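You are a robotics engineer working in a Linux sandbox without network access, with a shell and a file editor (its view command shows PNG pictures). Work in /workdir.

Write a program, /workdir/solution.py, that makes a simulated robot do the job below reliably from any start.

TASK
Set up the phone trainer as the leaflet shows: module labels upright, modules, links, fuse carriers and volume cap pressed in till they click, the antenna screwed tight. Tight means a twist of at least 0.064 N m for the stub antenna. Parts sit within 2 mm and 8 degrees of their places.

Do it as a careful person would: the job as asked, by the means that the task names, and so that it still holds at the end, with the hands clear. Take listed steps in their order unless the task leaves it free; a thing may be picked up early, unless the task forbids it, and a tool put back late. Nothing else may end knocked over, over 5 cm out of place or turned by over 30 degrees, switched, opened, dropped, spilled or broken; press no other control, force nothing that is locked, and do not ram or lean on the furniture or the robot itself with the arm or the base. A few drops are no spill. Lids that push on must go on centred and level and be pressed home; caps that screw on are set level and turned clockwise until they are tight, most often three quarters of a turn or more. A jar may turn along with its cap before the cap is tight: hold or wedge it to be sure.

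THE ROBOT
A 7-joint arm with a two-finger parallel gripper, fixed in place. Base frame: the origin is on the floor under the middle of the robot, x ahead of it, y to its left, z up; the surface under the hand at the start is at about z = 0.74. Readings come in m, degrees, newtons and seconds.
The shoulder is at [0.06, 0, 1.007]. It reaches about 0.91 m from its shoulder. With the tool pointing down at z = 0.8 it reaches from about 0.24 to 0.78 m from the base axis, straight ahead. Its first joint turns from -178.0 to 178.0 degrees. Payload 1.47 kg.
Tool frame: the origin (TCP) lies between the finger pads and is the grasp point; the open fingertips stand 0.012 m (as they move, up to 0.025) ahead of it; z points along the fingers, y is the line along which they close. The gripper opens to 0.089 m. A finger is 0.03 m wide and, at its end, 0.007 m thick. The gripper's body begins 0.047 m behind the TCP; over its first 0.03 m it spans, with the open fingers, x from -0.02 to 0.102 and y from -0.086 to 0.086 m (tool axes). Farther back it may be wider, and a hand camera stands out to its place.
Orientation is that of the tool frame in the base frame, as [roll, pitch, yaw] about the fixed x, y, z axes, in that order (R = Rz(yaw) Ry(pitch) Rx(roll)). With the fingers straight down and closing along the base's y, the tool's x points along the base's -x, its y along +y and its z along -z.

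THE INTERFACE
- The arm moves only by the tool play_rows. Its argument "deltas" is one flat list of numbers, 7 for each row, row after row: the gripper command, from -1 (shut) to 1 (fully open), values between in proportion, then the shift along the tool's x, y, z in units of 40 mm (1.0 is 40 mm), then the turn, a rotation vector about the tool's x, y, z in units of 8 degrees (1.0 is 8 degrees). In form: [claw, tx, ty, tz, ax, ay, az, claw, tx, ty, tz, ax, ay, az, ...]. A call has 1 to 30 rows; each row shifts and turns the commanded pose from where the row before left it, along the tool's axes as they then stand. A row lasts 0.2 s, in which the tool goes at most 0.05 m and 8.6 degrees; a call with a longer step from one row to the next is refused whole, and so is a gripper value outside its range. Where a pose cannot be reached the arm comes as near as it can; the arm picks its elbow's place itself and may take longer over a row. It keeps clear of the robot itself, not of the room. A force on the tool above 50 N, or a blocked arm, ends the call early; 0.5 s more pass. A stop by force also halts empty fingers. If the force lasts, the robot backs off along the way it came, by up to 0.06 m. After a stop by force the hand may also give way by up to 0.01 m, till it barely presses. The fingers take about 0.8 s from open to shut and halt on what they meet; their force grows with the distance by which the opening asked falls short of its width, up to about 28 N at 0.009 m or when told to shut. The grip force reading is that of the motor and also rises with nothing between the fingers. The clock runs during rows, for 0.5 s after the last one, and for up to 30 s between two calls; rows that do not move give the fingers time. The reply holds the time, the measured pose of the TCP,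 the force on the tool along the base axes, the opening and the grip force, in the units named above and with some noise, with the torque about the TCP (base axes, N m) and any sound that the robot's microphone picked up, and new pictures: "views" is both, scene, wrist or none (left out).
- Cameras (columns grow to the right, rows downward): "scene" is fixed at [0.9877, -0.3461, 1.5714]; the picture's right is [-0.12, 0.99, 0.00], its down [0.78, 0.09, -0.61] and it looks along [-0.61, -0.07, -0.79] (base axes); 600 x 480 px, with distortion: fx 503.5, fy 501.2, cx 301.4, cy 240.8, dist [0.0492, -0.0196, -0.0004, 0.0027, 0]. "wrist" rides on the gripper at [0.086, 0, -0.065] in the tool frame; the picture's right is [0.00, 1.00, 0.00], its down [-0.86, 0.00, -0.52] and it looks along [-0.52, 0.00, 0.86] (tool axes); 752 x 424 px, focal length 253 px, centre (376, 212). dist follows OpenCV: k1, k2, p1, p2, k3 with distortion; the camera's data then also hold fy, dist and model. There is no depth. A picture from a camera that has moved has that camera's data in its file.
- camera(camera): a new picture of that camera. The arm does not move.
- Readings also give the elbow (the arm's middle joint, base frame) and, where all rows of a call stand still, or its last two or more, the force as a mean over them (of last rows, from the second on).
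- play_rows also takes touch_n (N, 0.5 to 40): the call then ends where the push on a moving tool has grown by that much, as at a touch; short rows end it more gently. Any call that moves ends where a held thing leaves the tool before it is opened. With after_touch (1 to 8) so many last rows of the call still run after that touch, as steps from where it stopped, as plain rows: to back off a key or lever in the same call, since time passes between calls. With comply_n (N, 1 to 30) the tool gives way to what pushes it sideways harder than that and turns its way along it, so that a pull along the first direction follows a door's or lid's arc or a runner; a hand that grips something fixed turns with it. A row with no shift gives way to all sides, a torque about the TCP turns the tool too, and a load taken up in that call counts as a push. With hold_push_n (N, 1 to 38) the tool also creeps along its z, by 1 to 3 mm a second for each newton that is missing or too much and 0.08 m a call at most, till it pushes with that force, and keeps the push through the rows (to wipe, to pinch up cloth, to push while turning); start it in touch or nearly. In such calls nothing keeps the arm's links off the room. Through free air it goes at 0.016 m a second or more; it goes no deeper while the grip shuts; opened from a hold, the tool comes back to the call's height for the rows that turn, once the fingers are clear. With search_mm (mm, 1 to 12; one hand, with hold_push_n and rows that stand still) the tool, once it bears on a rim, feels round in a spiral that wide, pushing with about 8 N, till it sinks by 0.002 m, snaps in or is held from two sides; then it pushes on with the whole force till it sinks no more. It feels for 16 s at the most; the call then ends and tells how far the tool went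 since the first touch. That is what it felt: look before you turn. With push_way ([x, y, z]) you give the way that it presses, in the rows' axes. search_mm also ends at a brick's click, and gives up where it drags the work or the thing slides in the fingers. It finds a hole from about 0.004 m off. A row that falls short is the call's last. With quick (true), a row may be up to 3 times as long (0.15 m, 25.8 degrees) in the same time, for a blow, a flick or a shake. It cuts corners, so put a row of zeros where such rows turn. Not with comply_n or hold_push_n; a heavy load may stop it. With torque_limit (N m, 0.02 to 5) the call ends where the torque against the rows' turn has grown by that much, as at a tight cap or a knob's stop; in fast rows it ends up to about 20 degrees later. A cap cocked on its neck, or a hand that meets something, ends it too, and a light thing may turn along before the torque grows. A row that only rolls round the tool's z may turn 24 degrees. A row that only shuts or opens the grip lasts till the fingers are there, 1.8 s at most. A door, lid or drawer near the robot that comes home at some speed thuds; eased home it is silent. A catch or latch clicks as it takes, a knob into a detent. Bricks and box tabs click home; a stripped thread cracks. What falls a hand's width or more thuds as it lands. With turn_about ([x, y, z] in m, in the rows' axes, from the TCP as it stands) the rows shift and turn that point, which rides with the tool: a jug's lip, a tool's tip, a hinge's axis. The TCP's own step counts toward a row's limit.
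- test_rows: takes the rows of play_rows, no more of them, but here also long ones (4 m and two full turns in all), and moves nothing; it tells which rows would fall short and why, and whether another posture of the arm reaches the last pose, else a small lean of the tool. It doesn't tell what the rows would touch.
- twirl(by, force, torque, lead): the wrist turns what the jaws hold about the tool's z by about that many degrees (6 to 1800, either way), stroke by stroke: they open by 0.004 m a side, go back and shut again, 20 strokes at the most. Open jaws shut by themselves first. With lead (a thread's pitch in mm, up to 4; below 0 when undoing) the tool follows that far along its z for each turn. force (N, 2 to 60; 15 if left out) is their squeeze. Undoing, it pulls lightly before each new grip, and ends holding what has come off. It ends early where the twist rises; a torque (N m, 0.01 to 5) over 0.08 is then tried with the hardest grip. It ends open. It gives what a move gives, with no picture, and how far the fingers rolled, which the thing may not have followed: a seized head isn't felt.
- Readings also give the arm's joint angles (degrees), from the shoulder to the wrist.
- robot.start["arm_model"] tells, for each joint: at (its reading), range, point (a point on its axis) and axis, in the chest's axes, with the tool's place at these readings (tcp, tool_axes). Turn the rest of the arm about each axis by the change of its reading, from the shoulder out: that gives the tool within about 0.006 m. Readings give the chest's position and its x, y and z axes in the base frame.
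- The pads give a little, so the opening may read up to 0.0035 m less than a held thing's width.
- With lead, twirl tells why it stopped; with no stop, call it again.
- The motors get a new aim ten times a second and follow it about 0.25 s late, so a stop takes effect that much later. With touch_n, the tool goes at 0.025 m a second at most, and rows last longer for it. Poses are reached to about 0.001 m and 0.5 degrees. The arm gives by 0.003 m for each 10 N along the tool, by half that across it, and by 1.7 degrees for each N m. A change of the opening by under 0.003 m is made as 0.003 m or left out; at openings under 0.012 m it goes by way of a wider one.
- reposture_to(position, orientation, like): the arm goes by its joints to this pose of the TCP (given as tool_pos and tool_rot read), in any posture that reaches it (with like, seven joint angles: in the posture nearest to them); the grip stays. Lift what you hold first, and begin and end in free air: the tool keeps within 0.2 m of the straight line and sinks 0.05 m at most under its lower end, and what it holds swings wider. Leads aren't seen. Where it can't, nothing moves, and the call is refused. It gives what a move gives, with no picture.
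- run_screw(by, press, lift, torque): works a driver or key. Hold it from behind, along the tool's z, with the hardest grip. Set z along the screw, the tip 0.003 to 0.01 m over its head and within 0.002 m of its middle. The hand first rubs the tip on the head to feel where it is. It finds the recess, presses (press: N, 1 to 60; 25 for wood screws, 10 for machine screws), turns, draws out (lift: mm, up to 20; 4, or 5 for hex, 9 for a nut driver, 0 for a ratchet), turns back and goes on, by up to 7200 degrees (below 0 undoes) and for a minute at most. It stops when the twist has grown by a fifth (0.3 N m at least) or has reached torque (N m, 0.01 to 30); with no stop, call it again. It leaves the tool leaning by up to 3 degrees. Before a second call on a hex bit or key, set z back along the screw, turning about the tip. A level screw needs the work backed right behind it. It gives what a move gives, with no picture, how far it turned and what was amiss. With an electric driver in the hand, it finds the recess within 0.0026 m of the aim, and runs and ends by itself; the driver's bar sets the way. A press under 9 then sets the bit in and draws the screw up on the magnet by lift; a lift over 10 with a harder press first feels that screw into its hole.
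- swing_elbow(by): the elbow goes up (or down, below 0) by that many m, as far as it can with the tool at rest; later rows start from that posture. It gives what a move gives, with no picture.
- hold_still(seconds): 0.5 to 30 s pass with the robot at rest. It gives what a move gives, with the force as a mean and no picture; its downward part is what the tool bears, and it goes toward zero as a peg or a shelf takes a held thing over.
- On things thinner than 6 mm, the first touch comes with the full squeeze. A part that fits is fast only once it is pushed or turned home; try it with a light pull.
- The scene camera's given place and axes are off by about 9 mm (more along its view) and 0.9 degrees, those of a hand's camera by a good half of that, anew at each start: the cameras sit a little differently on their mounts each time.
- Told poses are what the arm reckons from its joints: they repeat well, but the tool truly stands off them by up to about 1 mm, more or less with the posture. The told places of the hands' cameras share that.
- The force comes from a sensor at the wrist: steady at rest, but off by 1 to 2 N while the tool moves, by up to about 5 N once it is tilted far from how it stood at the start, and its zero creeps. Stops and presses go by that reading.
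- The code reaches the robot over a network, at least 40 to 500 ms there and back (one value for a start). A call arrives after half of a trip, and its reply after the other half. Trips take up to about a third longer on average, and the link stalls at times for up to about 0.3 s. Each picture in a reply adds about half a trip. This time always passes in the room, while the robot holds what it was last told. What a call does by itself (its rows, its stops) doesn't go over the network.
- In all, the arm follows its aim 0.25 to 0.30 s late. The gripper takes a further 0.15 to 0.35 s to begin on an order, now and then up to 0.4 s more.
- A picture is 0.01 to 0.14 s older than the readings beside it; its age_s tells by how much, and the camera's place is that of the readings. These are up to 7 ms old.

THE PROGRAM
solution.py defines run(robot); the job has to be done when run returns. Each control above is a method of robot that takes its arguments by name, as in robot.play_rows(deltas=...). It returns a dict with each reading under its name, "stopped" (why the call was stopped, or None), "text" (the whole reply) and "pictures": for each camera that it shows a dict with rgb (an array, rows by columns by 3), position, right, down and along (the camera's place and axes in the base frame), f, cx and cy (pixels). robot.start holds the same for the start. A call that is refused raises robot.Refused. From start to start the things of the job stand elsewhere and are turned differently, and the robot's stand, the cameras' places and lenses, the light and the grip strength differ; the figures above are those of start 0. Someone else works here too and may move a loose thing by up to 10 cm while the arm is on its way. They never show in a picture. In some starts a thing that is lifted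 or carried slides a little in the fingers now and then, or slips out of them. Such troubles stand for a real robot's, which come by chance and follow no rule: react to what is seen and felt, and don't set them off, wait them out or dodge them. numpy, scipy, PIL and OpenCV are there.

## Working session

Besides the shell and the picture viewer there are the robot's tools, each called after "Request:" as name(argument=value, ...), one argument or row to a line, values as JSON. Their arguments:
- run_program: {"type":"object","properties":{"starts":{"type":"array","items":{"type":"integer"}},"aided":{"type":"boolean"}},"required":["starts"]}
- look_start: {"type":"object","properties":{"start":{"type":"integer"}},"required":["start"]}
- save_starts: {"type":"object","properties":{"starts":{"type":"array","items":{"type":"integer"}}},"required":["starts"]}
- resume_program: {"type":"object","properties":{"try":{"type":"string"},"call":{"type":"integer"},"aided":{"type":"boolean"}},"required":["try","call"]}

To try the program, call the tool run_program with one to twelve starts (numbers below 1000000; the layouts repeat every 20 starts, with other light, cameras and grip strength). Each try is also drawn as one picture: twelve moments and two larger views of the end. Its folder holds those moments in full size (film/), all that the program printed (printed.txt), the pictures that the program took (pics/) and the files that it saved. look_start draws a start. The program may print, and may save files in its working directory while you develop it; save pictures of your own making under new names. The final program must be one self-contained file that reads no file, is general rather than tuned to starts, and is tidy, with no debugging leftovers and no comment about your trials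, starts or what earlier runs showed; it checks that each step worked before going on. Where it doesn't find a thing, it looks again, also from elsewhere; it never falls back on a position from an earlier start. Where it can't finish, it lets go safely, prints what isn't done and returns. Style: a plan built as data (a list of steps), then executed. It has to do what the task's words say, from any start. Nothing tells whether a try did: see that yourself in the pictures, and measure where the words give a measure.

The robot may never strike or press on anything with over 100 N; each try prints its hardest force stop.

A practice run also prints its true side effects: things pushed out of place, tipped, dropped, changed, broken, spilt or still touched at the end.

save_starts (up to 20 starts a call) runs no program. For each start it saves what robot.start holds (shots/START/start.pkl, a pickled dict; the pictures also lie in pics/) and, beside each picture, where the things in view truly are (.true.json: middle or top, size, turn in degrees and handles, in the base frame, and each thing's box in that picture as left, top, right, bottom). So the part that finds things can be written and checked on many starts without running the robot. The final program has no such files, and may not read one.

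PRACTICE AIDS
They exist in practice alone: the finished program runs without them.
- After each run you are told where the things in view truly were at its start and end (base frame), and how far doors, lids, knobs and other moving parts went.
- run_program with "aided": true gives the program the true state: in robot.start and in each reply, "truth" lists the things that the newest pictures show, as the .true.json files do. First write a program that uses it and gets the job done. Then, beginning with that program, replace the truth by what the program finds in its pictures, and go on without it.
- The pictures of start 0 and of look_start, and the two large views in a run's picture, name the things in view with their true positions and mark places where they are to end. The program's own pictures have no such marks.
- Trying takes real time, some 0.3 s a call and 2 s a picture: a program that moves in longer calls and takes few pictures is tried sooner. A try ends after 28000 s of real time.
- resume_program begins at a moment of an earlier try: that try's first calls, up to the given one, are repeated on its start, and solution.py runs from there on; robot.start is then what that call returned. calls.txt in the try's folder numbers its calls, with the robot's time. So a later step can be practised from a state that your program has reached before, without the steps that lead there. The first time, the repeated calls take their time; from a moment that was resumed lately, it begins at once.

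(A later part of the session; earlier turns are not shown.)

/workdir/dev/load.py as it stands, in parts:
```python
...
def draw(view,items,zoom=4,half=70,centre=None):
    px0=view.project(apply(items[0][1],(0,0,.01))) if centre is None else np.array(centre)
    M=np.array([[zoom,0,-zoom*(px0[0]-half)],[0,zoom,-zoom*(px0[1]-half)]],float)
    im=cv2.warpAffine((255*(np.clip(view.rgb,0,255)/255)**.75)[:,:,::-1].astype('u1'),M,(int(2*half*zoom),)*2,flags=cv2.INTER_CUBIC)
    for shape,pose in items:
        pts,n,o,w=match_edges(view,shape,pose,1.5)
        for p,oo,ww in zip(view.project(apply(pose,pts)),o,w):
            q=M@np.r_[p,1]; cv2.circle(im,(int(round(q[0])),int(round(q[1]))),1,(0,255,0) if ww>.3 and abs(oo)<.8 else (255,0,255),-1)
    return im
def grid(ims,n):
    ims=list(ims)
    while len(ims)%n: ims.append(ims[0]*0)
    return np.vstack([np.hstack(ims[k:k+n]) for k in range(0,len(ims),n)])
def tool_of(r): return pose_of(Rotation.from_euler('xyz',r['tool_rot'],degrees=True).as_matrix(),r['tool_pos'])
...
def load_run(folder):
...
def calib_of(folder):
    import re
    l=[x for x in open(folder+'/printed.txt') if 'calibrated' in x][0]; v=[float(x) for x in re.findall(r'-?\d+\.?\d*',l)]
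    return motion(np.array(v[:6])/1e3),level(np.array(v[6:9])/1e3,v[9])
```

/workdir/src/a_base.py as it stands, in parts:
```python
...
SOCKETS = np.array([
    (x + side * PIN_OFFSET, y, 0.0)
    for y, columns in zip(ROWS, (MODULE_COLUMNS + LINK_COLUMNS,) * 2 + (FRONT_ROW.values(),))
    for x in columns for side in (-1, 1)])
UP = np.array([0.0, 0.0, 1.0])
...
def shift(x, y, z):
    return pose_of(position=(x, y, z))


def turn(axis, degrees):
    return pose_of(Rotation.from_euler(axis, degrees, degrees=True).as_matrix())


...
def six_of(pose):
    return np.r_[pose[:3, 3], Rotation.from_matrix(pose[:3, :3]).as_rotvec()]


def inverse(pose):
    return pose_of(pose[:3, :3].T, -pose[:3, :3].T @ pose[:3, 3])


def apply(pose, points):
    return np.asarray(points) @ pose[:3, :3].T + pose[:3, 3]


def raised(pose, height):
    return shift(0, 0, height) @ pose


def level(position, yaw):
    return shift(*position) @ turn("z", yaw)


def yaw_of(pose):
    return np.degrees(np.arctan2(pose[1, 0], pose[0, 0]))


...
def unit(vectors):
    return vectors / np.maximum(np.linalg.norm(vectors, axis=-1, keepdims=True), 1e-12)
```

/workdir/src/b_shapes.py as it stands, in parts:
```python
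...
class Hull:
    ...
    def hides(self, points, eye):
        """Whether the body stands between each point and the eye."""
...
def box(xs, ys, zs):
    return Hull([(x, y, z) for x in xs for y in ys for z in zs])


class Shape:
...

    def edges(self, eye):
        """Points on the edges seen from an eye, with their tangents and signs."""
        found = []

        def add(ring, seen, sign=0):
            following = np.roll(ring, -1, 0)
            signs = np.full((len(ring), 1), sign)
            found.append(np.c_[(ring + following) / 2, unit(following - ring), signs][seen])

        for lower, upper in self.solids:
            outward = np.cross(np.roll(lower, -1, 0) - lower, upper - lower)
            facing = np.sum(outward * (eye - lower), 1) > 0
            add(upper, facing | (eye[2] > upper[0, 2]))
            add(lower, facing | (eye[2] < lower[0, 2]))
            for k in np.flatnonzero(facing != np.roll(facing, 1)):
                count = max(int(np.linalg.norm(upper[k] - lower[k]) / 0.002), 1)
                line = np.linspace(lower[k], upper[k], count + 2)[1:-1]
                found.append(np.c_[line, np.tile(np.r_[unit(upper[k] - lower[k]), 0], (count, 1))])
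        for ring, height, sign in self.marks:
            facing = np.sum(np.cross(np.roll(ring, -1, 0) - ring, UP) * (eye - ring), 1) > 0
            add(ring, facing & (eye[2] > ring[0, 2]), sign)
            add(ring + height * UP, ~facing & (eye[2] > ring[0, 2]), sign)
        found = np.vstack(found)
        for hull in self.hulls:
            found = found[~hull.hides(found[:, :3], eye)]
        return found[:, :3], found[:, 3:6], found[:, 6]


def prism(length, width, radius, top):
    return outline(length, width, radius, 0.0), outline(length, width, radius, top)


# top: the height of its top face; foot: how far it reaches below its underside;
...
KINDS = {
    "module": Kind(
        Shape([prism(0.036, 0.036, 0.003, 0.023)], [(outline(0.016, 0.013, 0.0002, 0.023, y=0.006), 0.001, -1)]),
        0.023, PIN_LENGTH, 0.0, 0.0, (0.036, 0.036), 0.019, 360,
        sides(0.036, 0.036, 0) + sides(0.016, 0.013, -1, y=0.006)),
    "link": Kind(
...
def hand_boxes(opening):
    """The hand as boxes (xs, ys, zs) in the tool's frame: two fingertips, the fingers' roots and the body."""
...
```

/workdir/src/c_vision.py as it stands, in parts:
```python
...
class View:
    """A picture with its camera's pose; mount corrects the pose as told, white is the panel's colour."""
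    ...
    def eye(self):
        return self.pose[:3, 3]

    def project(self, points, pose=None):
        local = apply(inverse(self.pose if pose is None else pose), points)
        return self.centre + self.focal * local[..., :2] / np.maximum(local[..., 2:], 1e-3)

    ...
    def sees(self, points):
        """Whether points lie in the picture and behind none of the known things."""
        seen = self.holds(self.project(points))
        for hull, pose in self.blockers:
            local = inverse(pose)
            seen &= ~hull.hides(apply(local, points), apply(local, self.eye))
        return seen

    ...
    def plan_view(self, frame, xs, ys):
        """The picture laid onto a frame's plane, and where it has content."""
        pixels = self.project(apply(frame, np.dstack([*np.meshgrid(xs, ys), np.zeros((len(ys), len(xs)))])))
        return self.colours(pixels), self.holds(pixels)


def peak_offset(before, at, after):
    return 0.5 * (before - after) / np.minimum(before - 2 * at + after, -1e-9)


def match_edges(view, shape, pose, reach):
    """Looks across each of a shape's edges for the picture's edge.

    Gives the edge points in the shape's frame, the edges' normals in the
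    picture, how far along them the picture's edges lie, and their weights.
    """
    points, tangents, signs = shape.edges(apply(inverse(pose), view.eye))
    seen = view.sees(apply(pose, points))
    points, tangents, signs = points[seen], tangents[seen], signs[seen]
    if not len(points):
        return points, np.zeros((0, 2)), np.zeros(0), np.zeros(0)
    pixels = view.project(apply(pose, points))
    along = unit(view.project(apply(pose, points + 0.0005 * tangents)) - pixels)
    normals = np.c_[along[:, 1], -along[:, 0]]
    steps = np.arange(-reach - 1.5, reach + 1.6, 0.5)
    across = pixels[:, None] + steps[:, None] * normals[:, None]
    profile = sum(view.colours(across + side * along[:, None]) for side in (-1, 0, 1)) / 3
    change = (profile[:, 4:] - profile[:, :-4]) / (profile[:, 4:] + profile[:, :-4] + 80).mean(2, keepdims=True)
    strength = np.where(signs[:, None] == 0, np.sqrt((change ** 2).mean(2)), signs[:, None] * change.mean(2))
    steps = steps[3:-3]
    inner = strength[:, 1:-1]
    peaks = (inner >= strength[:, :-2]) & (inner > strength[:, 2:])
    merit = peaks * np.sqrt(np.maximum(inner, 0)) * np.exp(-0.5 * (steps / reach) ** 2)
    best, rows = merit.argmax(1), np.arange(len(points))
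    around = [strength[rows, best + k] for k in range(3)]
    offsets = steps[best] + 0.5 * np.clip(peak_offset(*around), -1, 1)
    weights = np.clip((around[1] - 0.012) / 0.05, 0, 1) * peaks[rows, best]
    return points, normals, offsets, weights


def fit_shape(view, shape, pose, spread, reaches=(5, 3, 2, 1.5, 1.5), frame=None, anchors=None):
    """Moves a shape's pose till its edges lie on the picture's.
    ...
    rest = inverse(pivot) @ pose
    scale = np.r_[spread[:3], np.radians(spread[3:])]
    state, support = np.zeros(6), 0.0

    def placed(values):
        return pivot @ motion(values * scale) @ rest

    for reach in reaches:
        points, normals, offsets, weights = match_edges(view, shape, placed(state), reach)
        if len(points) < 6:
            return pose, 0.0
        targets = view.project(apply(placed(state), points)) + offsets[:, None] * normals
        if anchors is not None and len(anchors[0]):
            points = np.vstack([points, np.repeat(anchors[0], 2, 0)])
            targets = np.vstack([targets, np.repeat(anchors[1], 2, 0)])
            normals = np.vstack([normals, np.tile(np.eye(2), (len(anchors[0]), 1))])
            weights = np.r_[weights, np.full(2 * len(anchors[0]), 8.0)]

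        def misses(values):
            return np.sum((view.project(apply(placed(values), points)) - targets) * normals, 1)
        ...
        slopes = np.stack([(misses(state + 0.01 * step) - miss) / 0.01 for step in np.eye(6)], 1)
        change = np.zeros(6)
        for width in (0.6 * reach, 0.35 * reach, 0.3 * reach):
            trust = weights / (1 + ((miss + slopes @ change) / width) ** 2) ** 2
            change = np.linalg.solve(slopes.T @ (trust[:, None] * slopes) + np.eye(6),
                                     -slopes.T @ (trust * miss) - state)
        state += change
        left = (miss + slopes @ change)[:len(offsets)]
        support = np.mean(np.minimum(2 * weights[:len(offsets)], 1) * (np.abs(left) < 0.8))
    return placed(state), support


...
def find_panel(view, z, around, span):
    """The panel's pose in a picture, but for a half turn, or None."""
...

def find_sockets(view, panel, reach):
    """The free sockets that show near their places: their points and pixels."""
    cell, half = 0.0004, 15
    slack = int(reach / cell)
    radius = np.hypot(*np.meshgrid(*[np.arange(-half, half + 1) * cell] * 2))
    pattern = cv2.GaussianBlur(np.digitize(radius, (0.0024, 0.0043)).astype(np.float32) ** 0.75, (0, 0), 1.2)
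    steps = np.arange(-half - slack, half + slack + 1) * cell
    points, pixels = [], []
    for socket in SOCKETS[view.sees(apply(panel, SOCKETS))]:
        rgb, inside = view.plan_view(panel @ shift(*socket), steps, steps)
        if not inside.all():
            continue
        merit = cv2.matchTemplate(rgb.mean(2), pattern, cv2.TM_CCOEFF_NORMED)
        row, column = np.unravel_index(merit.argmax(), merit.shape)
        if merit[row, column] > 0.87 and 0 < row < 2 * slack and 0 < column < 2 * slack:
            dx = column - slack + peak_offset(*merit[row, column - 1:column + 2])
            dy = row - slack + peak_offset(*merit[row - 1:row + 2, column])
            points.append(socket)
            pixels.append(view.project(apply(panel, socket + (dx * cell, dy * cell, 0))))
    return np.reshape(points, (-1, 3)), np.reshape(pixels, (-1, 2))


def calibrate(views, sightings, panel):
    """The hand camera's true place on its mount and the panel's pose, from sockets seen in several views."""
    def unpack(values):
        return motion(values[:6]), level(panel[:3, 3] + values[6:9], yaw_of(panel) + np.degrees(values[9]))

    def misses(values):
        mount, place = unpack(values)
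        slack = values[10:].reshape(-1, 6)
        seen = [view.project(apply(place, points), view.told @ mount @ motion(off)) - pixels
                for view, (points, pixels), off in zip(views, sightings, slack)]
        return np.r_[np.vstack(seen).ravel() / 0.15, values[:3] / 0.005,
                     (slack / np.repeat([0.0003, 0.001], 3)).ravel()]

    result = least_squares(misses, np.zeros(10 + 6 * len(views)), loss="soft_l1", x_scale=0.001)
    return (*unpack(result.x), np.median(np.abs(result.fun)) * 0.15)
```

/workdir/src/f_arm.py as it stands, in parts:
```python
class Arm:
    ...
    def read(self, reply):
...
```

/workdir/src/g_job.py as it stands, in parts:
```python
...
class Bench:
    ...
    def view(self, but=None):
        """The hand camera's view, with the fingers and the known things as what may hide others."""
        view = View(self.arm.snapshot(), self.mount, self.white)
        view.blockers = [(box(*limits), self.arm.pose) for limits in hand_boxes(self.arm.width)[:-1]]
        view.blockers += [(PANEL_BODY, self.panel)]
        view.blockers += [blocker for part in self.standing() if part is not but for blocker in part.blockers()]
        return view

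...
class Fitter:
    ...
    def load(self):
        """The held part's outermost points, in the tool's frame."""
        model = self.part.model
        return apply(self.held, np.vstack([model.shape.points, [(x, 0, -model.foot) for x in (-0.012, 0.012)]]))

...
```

View /workdir/dev/a.png

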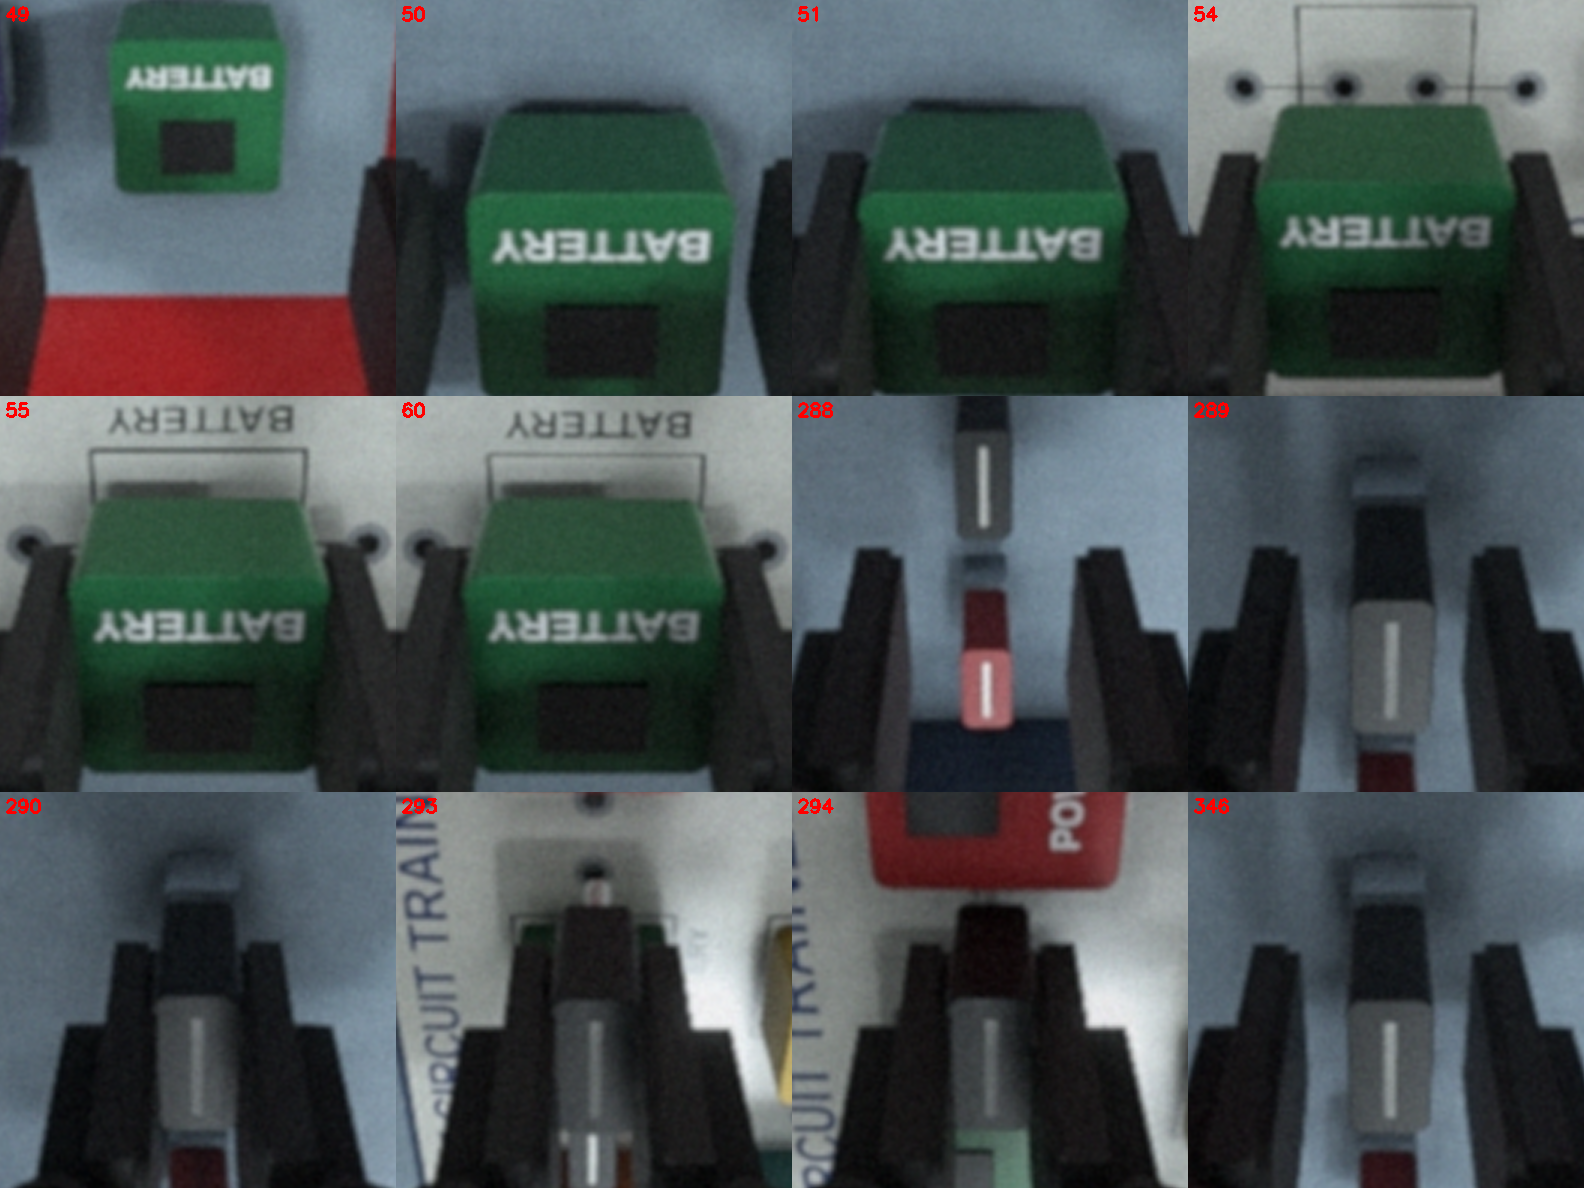

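```bash
cd /workdir && cat >> dev/load.py <<'E'
def episodes(folder):
    """per pick: kind, colour, calls of sight/around/gripped, held pose, calls of held views, insertion notes"""
    import re
    R=load_run(folder); mount,panel=calib_of(folder); out=[]; n=0; kind=None; cur=None
    nums=lambda l:[float(x) for x in re.findall(r'-?\d+\.?\d*',l.replace('float64',''))]
    for l in open(folder+'/printed.txt'):
        if l.startswith('#'): n=int(l.split()[0][1:]); continue
        m=n if R.get(n,{}).get('pictures') else n+1
        if '=====' in l: kind,colour=re.findall(r"'([^']*)'",l)[:2]
        elif '. sight' in l: cur=dict(kind=kind,colour=colour,sight=m,views=[],notes=[])
        elif '. around' in l: cur['around']=m
        elif '. gripped' in l:
            v=nums(l); T=tool_of(R[m]); cur['gripped']=m; cur['pose']=level(apply(T,np.array(v[9:12])/1e3),yaw_of(panel)); cur['uv']=v[6:8]; cur['held']=inverse(T)@cur['pose']; out.append(cur)
        elif '. held' in l: cur['views'].append(m)
        elif re.search('inserted|home|searched',l): cur['notes'].append(nums(l)[:3])
    return R,mount,panel,out
def hand_view(r,mount):
    v=View(r['pictures']['wrist'],mount); v.blockers=[(box(*l),tool_of(r)) for l in hand_boxes(r['grip_width'])[:-1]]; return v
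E
cat > dev/t11.py <<'E'
exec(open('/workdir/dev/load.py').read())
for folder in sys.argv[1:]:
    R,mount,panel,eps=episodes(folder); print(folder)
    for e in eps:
        shape=KINDS[e['kind']].shape; s=''
        for n in [e['gripped']]+e['views'][:2]:
            v=hand_view(R[n],mount); old=tool_of(R[n])@e['held']; t=time.time()
            fits=[fit_shape(v,shape,raised(old,-d),(0.0003,0.0003,0.0015,0.2,0.2,0.2),(3,2,1.5)) for d in np.arange(-.002,.013,.002)]
            fits.sort(key=lambda f:-f[1]); p,sup=fits[0]
            other=[f[1] for f in fits if abs(f[0][2,3]-p[2,3])>.001]
            s+=f" | {(inverse(old)@p)[:3,3]*1e3} {sup:.2f}/{max(other):.2f}"
        print(e['colour'][:4],e['kind'][:4],s,[x[2] for x in e['notes']],round(time.time()-t,2))
E
python dev/t11.py runs/012_start1 runs/012_start2 | tr -s ' '
```

```text
runs/012_start1
oran modu | [ 0.03 -0.15 0.69] 0.60/0.33 | [ 0.27 0. -0.35] 0.58/0.32 | [-0.07 -0.03 0.2 ] 0.56/0.34 [10.22, 4.52] 0.04
gree modu | [-0.07 0.16 -0.1 ] 0.59/0.27 | [ 0.58 0.2 -3.84] 0.52/0.48 | [ 0.25 -0.08 -3.81] 0.52/0.37 [14.58, 8.1, 8.1] 0.04
red modu | [-0.03 0.12 -0.09] 0.68/0.43 | [-0.16 0.14 -3.33] 0.66/0.51 | [-0.3 0.09 -2.38] 0.50/0.48 [12.01, 5.85] 0.04
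blue modu | [ 0.07 -0.11 0.14] 0.48/0.32 | [-0.28 -0.14 -0.1 ] 0.44/0.29 | [ 0.02 -0.1 0.36] 0.54/0.24 [9.26, 4.56] 0.04
teal modu | [0.1 0.04 0.05] 0.67/0.27 | [ 0.04 0.39 -0.34] 0.66/0.27 | [ 0.3 -0.09 0.05] 0.63/0.37 [10.1, 4.4] 0.04
yell modu | [ 0.04 0.16 -0.21] 0.74/0.51 | [-0.2 0.25 -0.97] 0.77/0.66 | [-0.07 0.1 1.21] 0.68/0.50 [9.18, 4.91] 0.03
purp modu | [ 0.03 -0.07 0.12] 0.63/0.34 | [-0.05 -0.2 0.96] 0.54/0.25 | [ 0.26 -0.13 0.67] 0.59/0.31 [10.03, 5.13] 0.04
whit modu | [-0.04 -0.01 0.21] 0.70/0.41 | [-0.21 0.27 -0.06] 0.51/0.38 | [-0.07 0.09 0.1 ] 0.54/0.45 [9.67, 3.9] 0.04
blac link | [ 0.1 -0.16 0.59] 0.62/0.49 | [-0.02 -0.38 0.11] 0.65/0.40 | [-0.08 -0.1 0.45] 0.63/0.42 [1.38, 1.18] 0.03
blac link | [ 0.02 0.08 -4.1 ] 0.59/0.58 | [-0.03 -0.06 -3.55] 0.59/0.55 | [ 0.01 -0.13 -2.86] 0.66/0.64 [10.71, 0.91, 0.91] 0.03
blac link | [-0.01 -0.04 0.1 ] 0.63/0.45 | [ 0.05 -0.4 -0.74] 0.32/0.21 | [-0.1 -0.26 -0.22] 0.57/0.38 [9.37, 1.37] 0.03
blac link | [ 0.01 0.15 -4.14] 0.65/0.63 | [-0.04 0.05 -3.26] 0.58/0.51 | [-0.01 -0.15 -4.26] 0.64/0.61 [11.03, 1.14, 1.14] 0.03
blac link | [0.09 0.06 0.36] 0.81/0.63 | [-0.06 0.08 0.47] 0.65/0.59 | [-0.03 0.11 0.35] 0.73/0.52 [0.94, 0.84] 0.03
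blac link | [ 0.03 -0.05 0.08] 0.89/0.61 | [0. 0.14 0.11] 0.80/0.62 | [0.01 0.12 0.2 ] 0.82/0.54 [9.13, 1.23] 0.03
red link | [-0.02 0.03 -0.11] 0.81/0.66 | [-0.1 0.11 0.36] 0.65/0.54 | [ 0.05 -0.16 -0.04] 0.78/0.57 [9.42, 0.23] 0.03
red link | [-0.02 0.09 -0.02] 0.68/0.62 | [-0.03 -0.07 -0.3 ] 0.66/0.56 | [-0.01 -0.03 -0.13] 0.74/0.51 [1.17, 1.27] 0.03
grey fuse | [ 0.05 0.01 -0.1 ] 0.59/0.45 | [ 0.05 -0.01 -0.29] 0.73/0.51 | [-0.08 0.14 -0.62] 0.68/0.50 [10.52, 5.02] 0.04
grey fuse | [ 0.02 -0.1 0.05] 0.63/0.53 | [-0.02 0.01 -1.47] 0.62/0.53 | [-0.05 -0.02 -0.53] 0.67/0.50 [9.79, 4.69] 0.04
blac volu | [ 0.19 -0.02 0.28] 0.79/0.33 | [-0.08 -0.42 0.3 ] 0.68/0.37 | [-0.02 -0.16 0.43] 0.69/0.30 [1.39, -0.01] 0.03
blac ante | [-0.02 0.11 -0.08] 0.55/0.46 | [-0.05 -0.01 0.41] 0.45/0.44 | [-0.07 0.03 -0.35] 0.48/0.43 [3.79] 0.04
runs/012_start2
oran modu | [-0.04 -0.36 0.88] 0.68/0.30 | [0.03 0.01 0.26] 0.67/0.31 | [ 0.32 -0.04 0.04] 0.71/0.39 [10.15, 5.46] 0.04
gree modu | [ 0.1 0.04 -0.02] 0.66/0.37 | [ 0.17 0.3 -0.03] 0.64/0.36 | [0.14 0.22 0.45] 0.58/0.37 [10.18, 4.69] 0.04
red modu | [ 0.12 0.17 -0.6 ] 0.90/0.49 | [ 0.21 0.4 -1.05] 0.94/0.32 | [ 0.28 0.58 -1.55] 0.88/0.23 [10.07, 5.09] 0.04
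blue modu | [ 0.09 -0.1 0.12] 0.69/0.39 | [0.15 0.09 0.81] 0.57/0.23 | [0.15 0.04 0.07] 0.57/0.30 [9.81, 4.52] 0.04
teal modu | [ 0.13 0.08 -0.08] 0.69/0.39 | [ 1.02 0.01 -1.3 ] 0.73/0.34 | [ 0.03 -0.11 0.11] 0.83/0.31 [9.33, 0.27] 0.04
yell modu | [0.02 0.01 0.07] 0.82/0.68 | [0.1 0.39 0.09] 0.76/0.34 | [-0.32 0.34 -0.31] 0.74/0.45 [6.49, 4.14] 0.04
purp modu | [-0. -0.09 0.09] 0.56/0.42 | [ 0.1 -0.13 0.27] 0.66/0.29 | [-0.05 -0.01 0.6 ] 0.68/0.31 [10.03, 5.33] 0.04
whit modu | [-0.01 -0.07 0.29] 0.87/0.69 | [ 0. 0.4 -0.04] 0.75/0.58 | [ 0.16 0.12 -0.05] 0.53/0.37 [7.56, 6.2] 0.04
blac link | [0.02 0.01 0.16] 0.75/0.56 | [0.05 0.48 0.48] 0.55/0.32 | [-0.03 0.15 -0.26] 0.70/0.50 [1.29, 1.29] 0.03
blac link | [-0.03 -0.06 0.03] 0.68/0.54 | [ 0.05 -0.27 0.24] 0.60/0.51 | [-0.11 -0.34 0.43] 0.81/0.52 [1.35, 1.25] 0.03
blac link | [-0.01 -0.12 0.1 ] 0.83/0.57 | [ 0.04 -0.11 0.6 ] 0.71/0.51 | [ 0.06 -0.01 -0.04] 0.69/0.45 [1.33, 1.32] 0.03
blac link | [0.01 0.05 0.07] 0.76/0.52 | [0.01 0.34 0.88] 0.57/0.46 | [-0.03 0.18 0.34] 0.72/0.45 [1.34, 0.04] 0.03
blac link | [ 0.08 -0.07 0.43] 0.71/0.62 | [-0.13 -0.52 1.18] 0.66/0.52 | [-0.02 -0.19 -0.34] 0.70/0.50 [1.31, 1.31] 0.03
blac link | [-0.03 -0.11 0.04] 0.58/0.50 | [-0. -0.22 0.65] 0.71/0.50 | [ 0. -0.08 -0.17] 0.59/0.45 [1.36, -0.14] 0.03
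red link | [-0.02 0.11 -3.86] 0.67/0.63 | [-0.1 0.01 0.69] 0.53/0.31 | [ 0. 0.29 -3.67] 0.53/0.53 [1.17, 0.07] 0.03
red link | [-0.02 0.1 -0.05] 0.69/0.68 | [-0.06 0.1 -0.32] 0.80/0.58 | [-0.05 -0.47 0.01] 0.75/0.52 [9.23, 0.02] 0.03
grey fuse | [ 0.02 0.03 -0.01] 0.63/0.52 | [-0.02 0.38 -0.54] 0.65/0.52 | [ 0.05 0.37 -0.29] 0.62/0.53 [8.0, 4.2] 0.04
grey fuse | [-0.03 -0.17 -0.02] 0.66/0.57 | [-0.02 -0.3 1.44] 0.68/0.40 | [ 0. -0.05 0.02] 0.61/0.50 [10.17, 4.87] 0.04
blac volu | [-0.06 0.03 -0.15] 0.90/0.39 | [-0.27 -0.07 -0.46] 0.84/0.40 | [-0.17 0.01 -0.83] 0.84/0.35 [1.2, 0.09] 0.03
blac ante | [-0.07 -0.25 -0.59] 0.57/0.45 | [-0.05 -0.36 -0.01] 0.60/0.46 | [-0.1 -0.45 -1.14] 0.55/0.45 [4.02] 0.04
```

```bash
cd /workdir && cat > dev/t12.py <<'E'
exec(open('/workdir/dev/load.py').read())
R,mount,panel,eps=episodes('runs/012_start1'); ims=[]
for e in [eps[9],eps[11],eps[14],eps[16]]:
    shape=KINDS[e['kind']].shape
    u=min((216.5,276.8,336.7),key=lambda x:abs(x-e['uv'][0])); true=e['pose']@shift((u-e['uv'][0])/1e3,0,0)
    for n in (e['sight'],e['around']):
        v=hand_view(R[n],mount)
        for p in (true,true@shift(-.0042,0,0)):
            q,s=fit_shape(v,shape,p,(0.003,0.003,0.0004,0.7,0.7,4),(1.5,1.5))
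            im=draw(v,[(shape,q)],zoom=4.5,half=44,centre=v.project(apply(true,(0,0,.013)))); cv2.putText(im,f"{(inverse(true)@q)[0,3]*1e3:.1f} {s:.2f}",(5,20),0,.6,(0,0,255),2); ims.append(im)
cv2.imwrite('dev/a.png',grid(ims,4))
E
python dev/t12.py
```

```text
(no output)
```

View /workdir/dev/a.png

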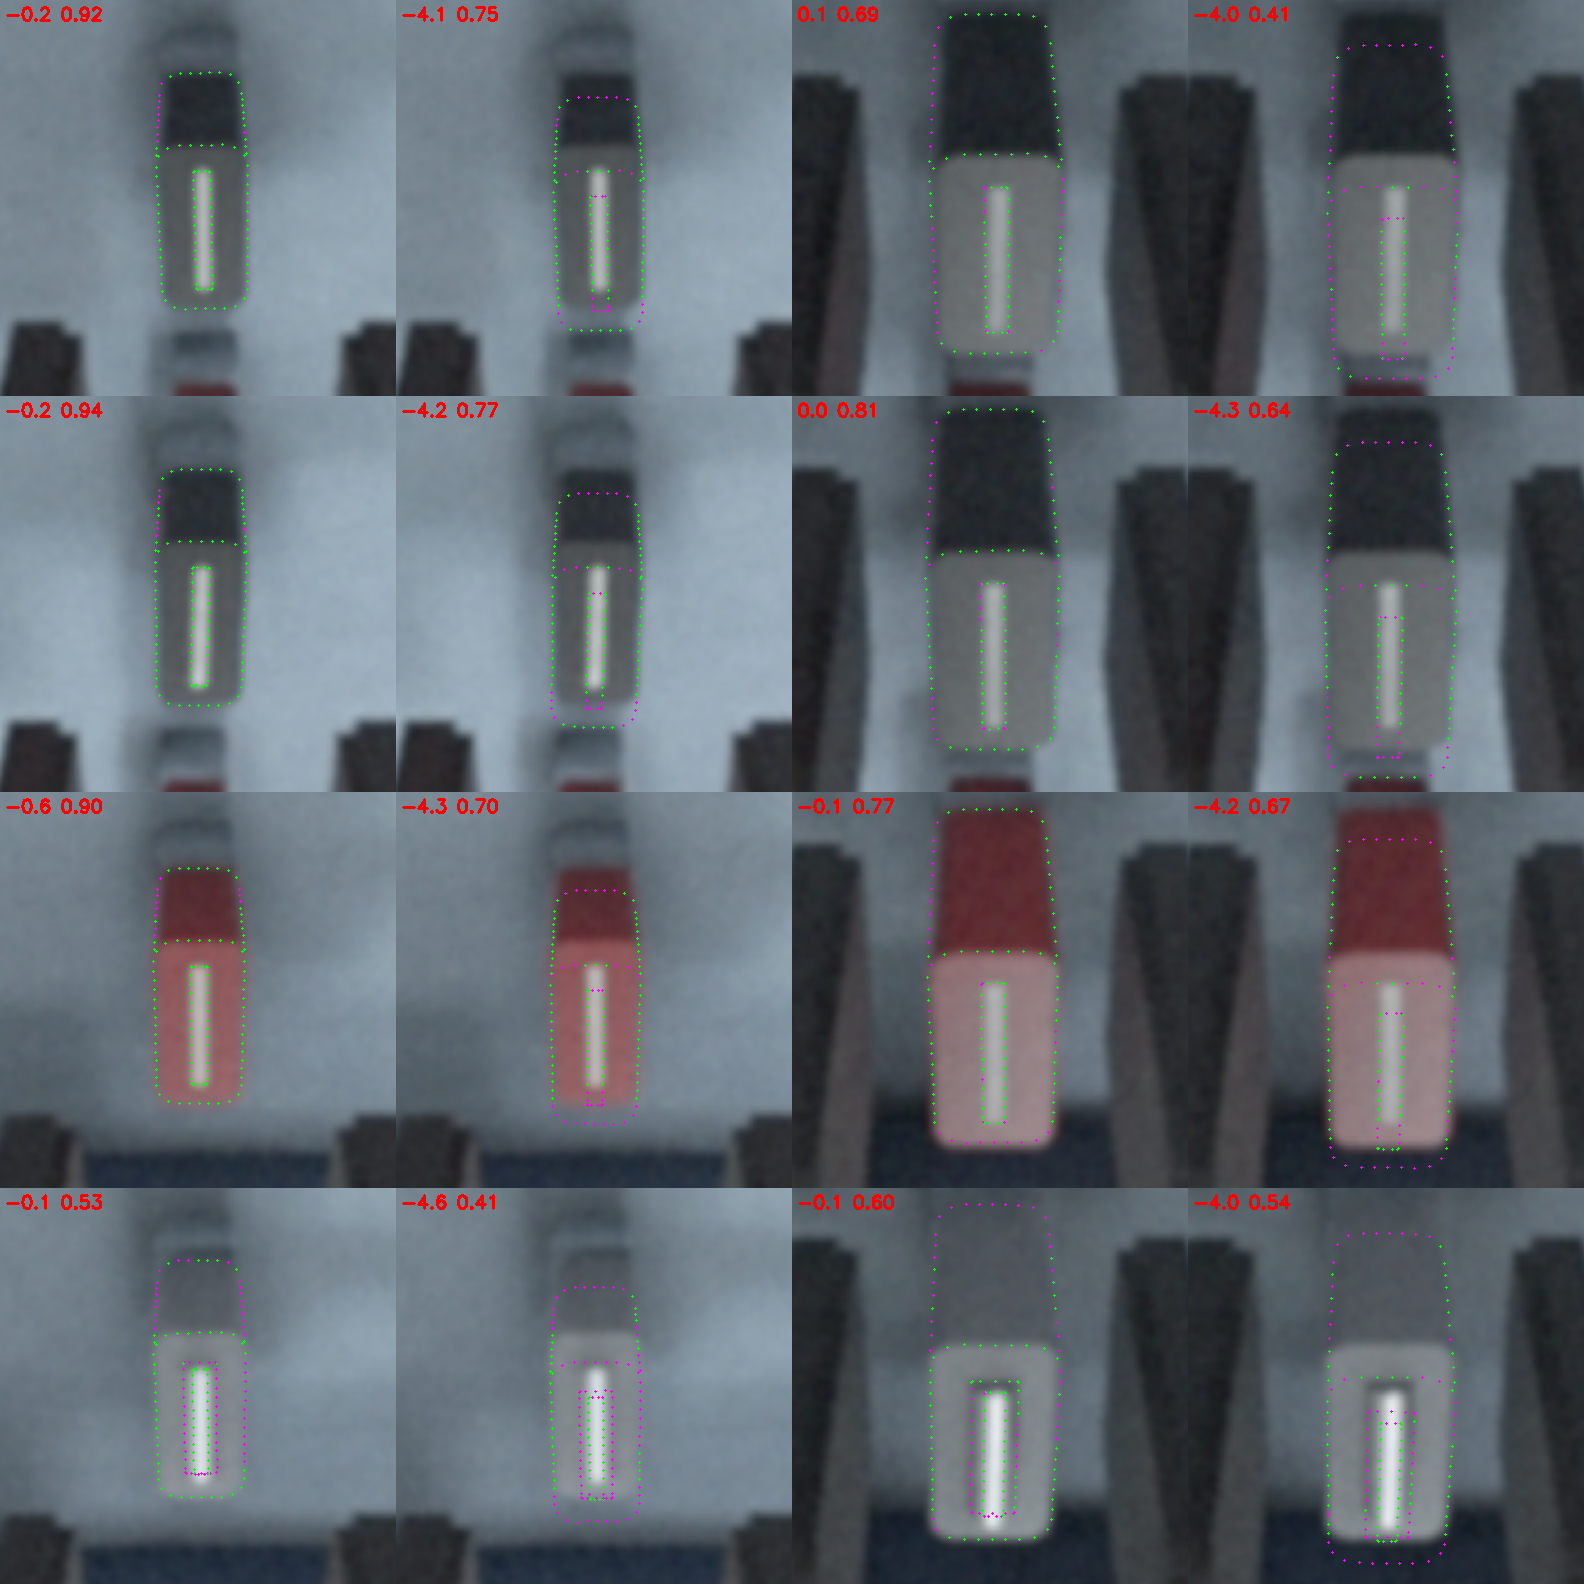

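```bash
cd /workdir && python - <<'E'
p='src/b_shapes.py'; s=open(p).read()
a=s.index("    def edges(self, eye):"); b=s.index("def prism(")
s=s[:a]+'''    def edges(self, eye):
        """Points on the edges seen from an eye, with their tangents, their signs and a number for each side."""
        found = []

        def add(points, tangents, sign=0):
            side = 4 * len(found) + np.round(np.arctan2(tangents[:, 1], tangents[:, 0]) / (np.pi / 2)) % 4
            found.append(np.c_[points, tangents, np.full(len(points), sign), side])

        def add_ring(ring, seen, sign=0):
            following = np.roll(ring, -1, 0)
            add((ring + following)[seen] / 2, unit(following - ring)[seen], sign)

        for lower, upper in self.solids:
            outward = np.cross(np.roll(lower, -1, 0) - lower, upper - lower)
            facing = np.sum(outward * (eye - lower), 1) > 0
            add_ring(upper, facing | (eye[2] > upper[0, 2]))
            add_ring(lower, facing | (eye[2] < lower[0, 2]))
            for k in np.flatnonzero(facing != np.roll(facing, 1)):
                count = max(int(np.linalg.norm(upper[k] - lower[k]) / 0.002), 1)
                add(np.linspace(lower[k], upper[k], count + 2)[1:-1], np.tile(unit(upper[k] - lower[k]), (count, 1)))
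        for ring, height, sign in self.marks:
            facing = np.sum(np.cross(np.roll(ring, -1, 0) - ring, UP) * (eye - ring), 1) > 0
            if eye[2] > ring[0, 2]:
                add_ring(ring, facing, sign)
                add_ring(ring + height * UP, ~facing, sign)
        found = np.vstack(found) if found else np.zeros((0, 8))
        for hull in self.hulls:
            found = found[~hull.hides(found[:, :3], eye)]
        return found[:, :3], found[:, 3:6], found[:, 6], found[:, 7].astype(int)


'''+s[b:]
open(p,'w').write(s)

p='src/c_vision.py'; s=open(p).read()
s=s.replace('''    picture, how far along them the picture's edges lie, and their weights.
    """
    points, tangents, signs = shape.edges(apply(inverse(pose), view.eye))
    seen = view.sees(apply(pose, points))
    points, tangents, signs = points[seen], tangents[seen], signs[seen]
    if not len(points):
        return points, np.zeros((0, 2)), np.zeros(0), np.zeros(0)
''','''    picture, how far along them the picture's edges lie, how clear those are,
    and shares that give each side of the shape the same say.
    """
    edges = shape.edges(apply(inverse(pose), view.eye))
    seen = view.sees(apply(pose, edges[0]))
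    if seen.sum() < 6:
        return None
    points, tangents, signs, numbers = (values[seen] for values in edges)
''')
s=s.replace("    return points, normals, offsets, weights\n","    return points, normals, offsets, weights, 1 / np.maximum(np.bincount(numbers)[numbers], 5)\n")
s=s.replace('''        points, normals, offsets, weights = match_edges(view, shape, placed(state), reach)
        if len(points) < 6:
            return pose, 0.0
''','''        matches = match_edges(view, shape, placed(state), reach)
        if matches is None:
            return pose, 0.0
        points, normals, offsets, weights, shares = matches
''')
s=s.replace('''        support = np.mean(np.minimum(2 * weights[:len(offsets)], 1) * (np.abs(left) < 0.8))
    return placed(state), support
''','''        support = np.average(np.minimum(1.5 * weights[:len(offsets)], 1) / (1 + left ** 4), weights=shares)
    return placed(state), support


def best_fit(view, shape, poses, spread, frame=None):
    """The best of the fits that begin at several poses."""
    return max((fit_shape(view, shape, pose, spread, (3, 2, 1.5), frame) for pose in poses), key=lambda fit: fit[1])
''')
a=s.index("def find_sockets("); b=s.index("def calibrate(")
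s=s[:a]+'''def find_sockets(view, panel, reach):
    """The free sockets that show: their points and pixels. Together they may lie up to reach off their places."""
    cell, half, near = 0.0004, 15, 8
    slack = int(reach / cell) + near
    radius = np.hypot(*np.meshgrid(*[np.arange(-half, half + 1) * cell] * 2))
    pattern = cv2.GaussianBlur(np.digitize(radius, (0.0024, 0.0043)).astype(np.float32) ** 0.75, (0, 0), 1.2)
    steps = np.arange(-half - slack, half + slack + 1) * cell
    sockets, merits = SOCKETS[view.sees(apply(panel, SOCKETS))], []
    votes = np.zeros((2 * slack + 1,) * 2)
    for socket in sockets:
        rgb, inside = view.plan_view(panel @ shift(*socket), steps, steps)
        whole = cv2.erode(inside.astype(np.uint8), np.ones_like(pattern, np.uint8))[half:-half, half:-half]
        merits.append(cv2.matchTemplate(rgb.mean(2), pattern, cv2.TM_CCOEFF_NORMED) * whole)
        votes += cv2.GaussianBlur(np.maximum(merits[-1] - 0.8, 0), (0, 0), 4)
    votes = votes[near:-near, near:-near]
    top, left = np.unravel_index(votes.argmax(), votes.shape)
    points, pixels = [], []
    for socket, merit in zip(sockets, merits):
        merit = merit[top:top + 2 * near + 1, left:left + 2 * near + 1]
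        row, column = np.unravel_index(merit.argmax(), merit.shape)
        if 0 < row < 2 * near and 0 < column < 2 * near and merit[row, column] > 0.87 and merit.all():
            dx = left + column - slack + peak_offset(*merit[row, column - 1:column + 2])
            dy = top + row - slack + peak_offset(*merit[row - 1:row + 2, column])
            points.append(socket)
            pixels.append(view.project(apply(panel, socket + (dx * cell, dy * cell, 0))))
    return np.reshape(points, (-1, 3)), np.reshape(pixels, (-1, 2))


'''+s[b:]
open(p,'w').write(s)
p='dev/load.py'; s=open(p).read()
s=s.replace("pts,n,o,w=match_edges(view,shape,pose,1.5)","pts,n,o,w,_=match_edges(view,shape,pose,1.5)")
open(p,'w').write(s)
E
python dev/t11.py runs/012_start1 runs/012_start2 | tr -s ' '
cat > dev/t13.py <<'E'
exec(open('/workdir/dev/load.py').read())
for folder in sys.argv[1:]:
    R=load_run(folder); calls=[n for n in sorted(R) if 'wrist' in R[n]['pictures']][:5]
    views=[View(R[n]['pictures']['wrist']) for n in calls]
    panel=find_panel(views[0],.774,(.414,-.484),.07); panel=min((panel,panel@turn('z',180)),key=lambda p:abs(yaw_of(p)-45)); t=time.time()
    S=[find_sockets(v,panel,.025) for v in views]; t=time.time()-t
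    m,p,miss=calibrate(views,S,panel)
    print(folder,[len(a) for a,_ in S],six_of(m)*1e3,p[:3,3]*1e3,yaw_of(p),miss,t)
E
python dev/t13.py runs/012* runs/010*
```

```text
runs/012_start1
oran modu | [ 0.02 -0.18 0.75] 0.66/0.37 | [ 0.27 0. -0.35] 0.61/0.38 | [-0.07 -0.03 0.2 ] 0.62/0.38 [10.22, 4.52] 0.04
gree modu | [-0.09 -0.04 0.47] 0.59/0.29 | [ 0.39 -0.13 -2.37] 0.48/0.48 | [ 0.19 -0.16 -3.19] 0.55/0.37 [14.58, 8.1, 8.1] 0.04
red modu | [-0.03 0.12 -0.09] 0.70/0.50 | [-0.07 0.27 -2.52] 0.71/0.66 | [-0.3 0.09 -2.38] 0.55/0.52 [12.01, 5.85] 0.04
blue modu | [ 0.07 -0.11 0.14] 0.54/0.34 | [-0.28 -0.14 -0.1 ] 0.51/0.32 | [-0.12 -0.06 0.77] 0.59/0.28 [9.26, 4.56] 0.04
teal modu | [ 0.1 -0.05 0.18] 0.64/0.35 | [-0.02 0.3 -0.07] 0.67/0.34 | [ 0.3 -0.19 0.33] 0.63/0.37 [10.1, 4.4] 0.04
yell modu | [ 0.06 0.09 -0.03] 0.74/0.55 | [-0.2 0.25 -0.97] 0.75/0.67 | [-0.07 0.1 1.21] 0.66/0.53 [9.18, 4.91] 0.04
purp modu | [ 0.03 -0.07 0.12] 0.59/0.43 | [-0.05 -0.2 0.96] 0.55/0.32 | [ 0.26 -0.13 0.67] 0.59/0.36 [10.03, 5.13] 0.04
whit modu | [-0.04 -0.01 0.21] 0.70/0.51 | [-0.21 0.27 -0.06] 0.57/0.42 | [-0.01 0.03 0.54] 0.58/0.51 [9.67, 3.9] 0.04
blac link | [ 0.01 -0.15 0.31] 0.66/0.47 | [-0.02 -0.38 0.11] 0.70/0.37 | [-0.08 -0.1 0.45] 0.66/0.40 [1.38, 1.18] 0.03
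blac link | [ 0.02 0.08 -4.1 ] 0.58/0.57 | [-0.03 -0.06 -3.55] 0.58/0.54 | [-0.02 -0.12 -3.92] 0.65/0.64 [10.71, 0.91, 0.91] 0.04
blac link | [-0.01 -0.04 0.1 ] 0.74/0.49 | [ 0.05 -0.4 -0.74] 0.42/0.26 | [-0.04 -0.25 -0.13] 0.69/0.38 [9.37, 1.37] 0.03
blac link | [ 0.01 0.15 -4.14] 0.64/0.60 | [-0.04 0.05 -3.26] 0.64/0.48 | [-0.01 -0.15 -4.26] 0.65/0.59 [11.03, 1.14, 1.14] 0.04
blac link | [0.09 0.06 0.36] 0.80/0.59 | [-0.06 0.08 0.47] 0.70/0.50 | [-0.03 0.11 0.35] 0.74/0.46 [0.94, 0.84] 0.03
blac link | [ 0.03 -0.05 0.08] 0.86/0.60 | [0. 0.14 0.11] 0.76/0.49 | [0.01 0.12 0.2 ] 0.77/0.43 [9.13, 1.23] 0.03
red link | [ 0.04 -0.01 0.39] 0.79/0.58 | [-0.1 0.11 0.36] 0.73/0.48 | [ 0.05 -0.16 -0.04] 0.77/0.48 [9.42, 0.23] 0.03
red link | [-0.02 0.09 -0.02] 0.73/0.55 | [-0.03 -0.07 -0.3 ] 0.68/0.48 | [-0.01 -0.03 -0.13] 0.74/0.47 [1.17, 1.27] 0.03
grey fuse | [ 0.05 0.01 -0.1 ] 0.61/0.41 | [ 0.05 -0.01 -0.29] 0.74/0.46 | [-0.08 0.14 -0.62] 0.71/0.48 [10.52, 5.02] 0.04
grey fuse | [ 0.02 -0.1 0.05] 0.62/0.49 | [-0.02 0.01 -1.47] 0.66/0.53 | [-0.05 -0.02 -0.53] 0.71/0.49 [9.79, 4.69] 0.04
blac volu | [ 0.19 -0.02 0.28] 0.81/0.37 | [-0.08 -0.42 0.3 ] 0.73/0.42 | [ 0.09 -0.18 0.61] 0.75/0.40 [1.39, -0.01] 0.04
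blac ante | [-0.02 0.11 -0.08] 0.59/0.52 | [-0.05 -0.01 0.41] 0.51/0.46 | [-0.01 0.01 -0.2 ] 0.52/0.45 [3.79] 0.04
runs/012_start2
oran modu | [-0.04 -0.36 0.88] 0.74/0.39 | [0.03 0.01 0.26] 0.68/0.36 | [ 0.32 -0.04 0.04] 0.73/0.53 [10.15, 5.46] 0.04
gree modu | [ 0.1 0.04 -0.02] 0.66/0.39 | [0.16 0.14 0.56] 0.64/0.40 | [0.14 0.22 0.45] 0.61/0.41 [10.18, 4.69] 0.04
red modu | [ 0.12 0.17 -0.6 ] 0.87/0.52 | [ 0.2 0.52 -1.64] 0.91/0.39 | [ 0.28 0.53 -1.34] 0.85/0.28 [10.07, 5.09] 0.04
blue modu | [ 0.09 -0.1 0.12] 0.69/0.45 | [0.15 0.09 0.81] 0.60/0.28 | [0.15 0.04 0.07] 0.58/0.37 [9.81, 4.52] 0.04
teal modu | [ 0.05 -0.03 0.12] 0.76/0.42 | [ 1.02 0.01 -1.3 ] 0.78/0.35 | [ 0.03 -0.11 0.11] 0.81/0.35 [9.33, 0.27] 0.04
yell modu | [0.02 0.01 0.07] 0.82/0.65 | [0.1 0.39 0.09] 0.76/0.41 | [-0.32 0.34 -0.31] 0.78/0.54 [6.49, 4.14] 0.03
purp modu | [-0. -0.09 0.09] 0.59/0.48 | [ 0.1 -0.13 0.27] 0.69/0.32 | [-0.05 -0.01 0.6 ] 0.70/0.35 [10.03, 5.33] 0.04
whit modu | [-0.15 0.02 -0.3 ] 0.82/0.72 | [-0.11 0.52 -0.56] 0.69/0.60 | [ 0.11 0.25 -0.5 ] 0.54/0.42 [7.56, 6.2] 0.04
blac link | [0.02 0.01 0.16] 0.82/0.51 | [0.05 0.48 0.48] 0.65/0.37 | [-0.03 0.15 -0.26] 0.80/0.45 [1.29, 1.29] 0.04
blac link | [-0.03 -0.06 0.03] 0.74/0.53 | [-0.04 -0.25 -0.07] 0.65/0.45 | [-0.11 -0.34 0.43] 0.79/0.44 [1.35, 1.25] 0.03
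blac link | [-0.01 -0.12 0.1 ] 0.81/0.53 | [ 0.04 -0.11 0.6 ] 0.76/0.46 | [-0.01 0.02 -0.26] 0.69/0.39 [1.33, 1.32] 0.03
blac link | [0.01 0.05 0.07] 0.77/0.49 | [0.01 0.34 0.88] 0.63/0.45 | [-0.03 0.18 0.34] 0.77/0.39 [1.34, 0.04] 0.03
blac link | [ 0. -0.03 0.27] 0.78/0.58 | [-0.13 -0.52 1.18] 0.74/0.42 | [-0.02 -0.19 -0.34] 0.76/0.44 [1.31, 1.31] 0.03
blac link | [-0.03 -0.11 0.04] 0.63/0.46 | [-0.07 -0.23 0.57] 0.74/0.45 | [-0.07 -0.05 -0.31] 0.66/0.42 [1.36, -0.14] 0.03
red link | [-0.02 0.01 0.14] 0.75/0.63 | [-0.1 0.01 0.69] 0.62/0.34 | [-0.03 -0.11 -0.34] 0.65/0.45 [1.17, 0.07] 0.03
red link | [-0.02 0.1 -0.05] 0.74/0.56 | [-0.06 0.1 -0.32] 0.82/0.50 | [-0.05 -0.47 0.01] 0.80/0.46 [9.23, 0.02] 0.04
grey fuse | [ 0.02 0.03 -0.01] 0.63/0.45 | [ 0.05 0.38 -0.38] 0.69/0.49 | [ 0.05 0.37 -0.29] 0.69/0.47 [8.0, 4.2] 0.04
grey fuse | [-0.03 -0.17 -0.02] 0.65/0.51 | [-0.02 -0.3 1.44] 0.70/0.37 | [ 0. -0.05 0.02] 0.63/0.45 [10.17, 4.87] 0.04
blac volu | [-0.06 0.03 -0.15] 0.88/0.46 | [-0.27 -0.07 -0.46] 0.88/0.49 | [-0.17 0.01 -0.83] 0.88/0.46 [1.2, 0.09] 0.03
blac ante | [ 0. -0.28 -0.16] 0.63/0.49 | [-0.05 -0.36 -0.01] 0.66/0.60 | [-0.1 -0.45 -1.14] 0.62/0.60 [4.02] 0.04
runs/012_start0 [36, 26, 21, 38, 31] [-5.82 -4.51 -6.37  3.38  2.97  4.67] [ 422.47 -491.58  774.47] 45.845242037010316 0.03888723339005651 0.5262064933776855
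runs/012_start1 [37, 37, 27, 28, 35] [-1.09 -0.43 -2.2  -6.37 -6.79  2.42] [ 413.9  -484.18  774.47] 45.034320872206315 0.03360260327644937 0.5092203617095947
runs/012_start2 [37, 37, 27, 28, 35] [  4.25  -0.32  -2.77  -6.72 -14.15   2.02] [ 416.71 -494.64  774.74] 44.56087119483436 0.03992923121438708 0.4887659549713135
runs/012_start4 [37, 28, 28, 34, 30] [ -7.51  -0.45  -1.6  -15.52   1.11   3.07] [ 413.46 -484.37  774.29] 44.84178213828418 0.04568852674890423 0.465559720993042
runs/010_start3 [38, 27, 28, 35, 32] [ 2.28  0.58 -1.88 -6.51  3.16 10.67] [ 414.34 -483.96  774.82] 44.853541776761205 0.03773189157016077 0.4995875358581543
```

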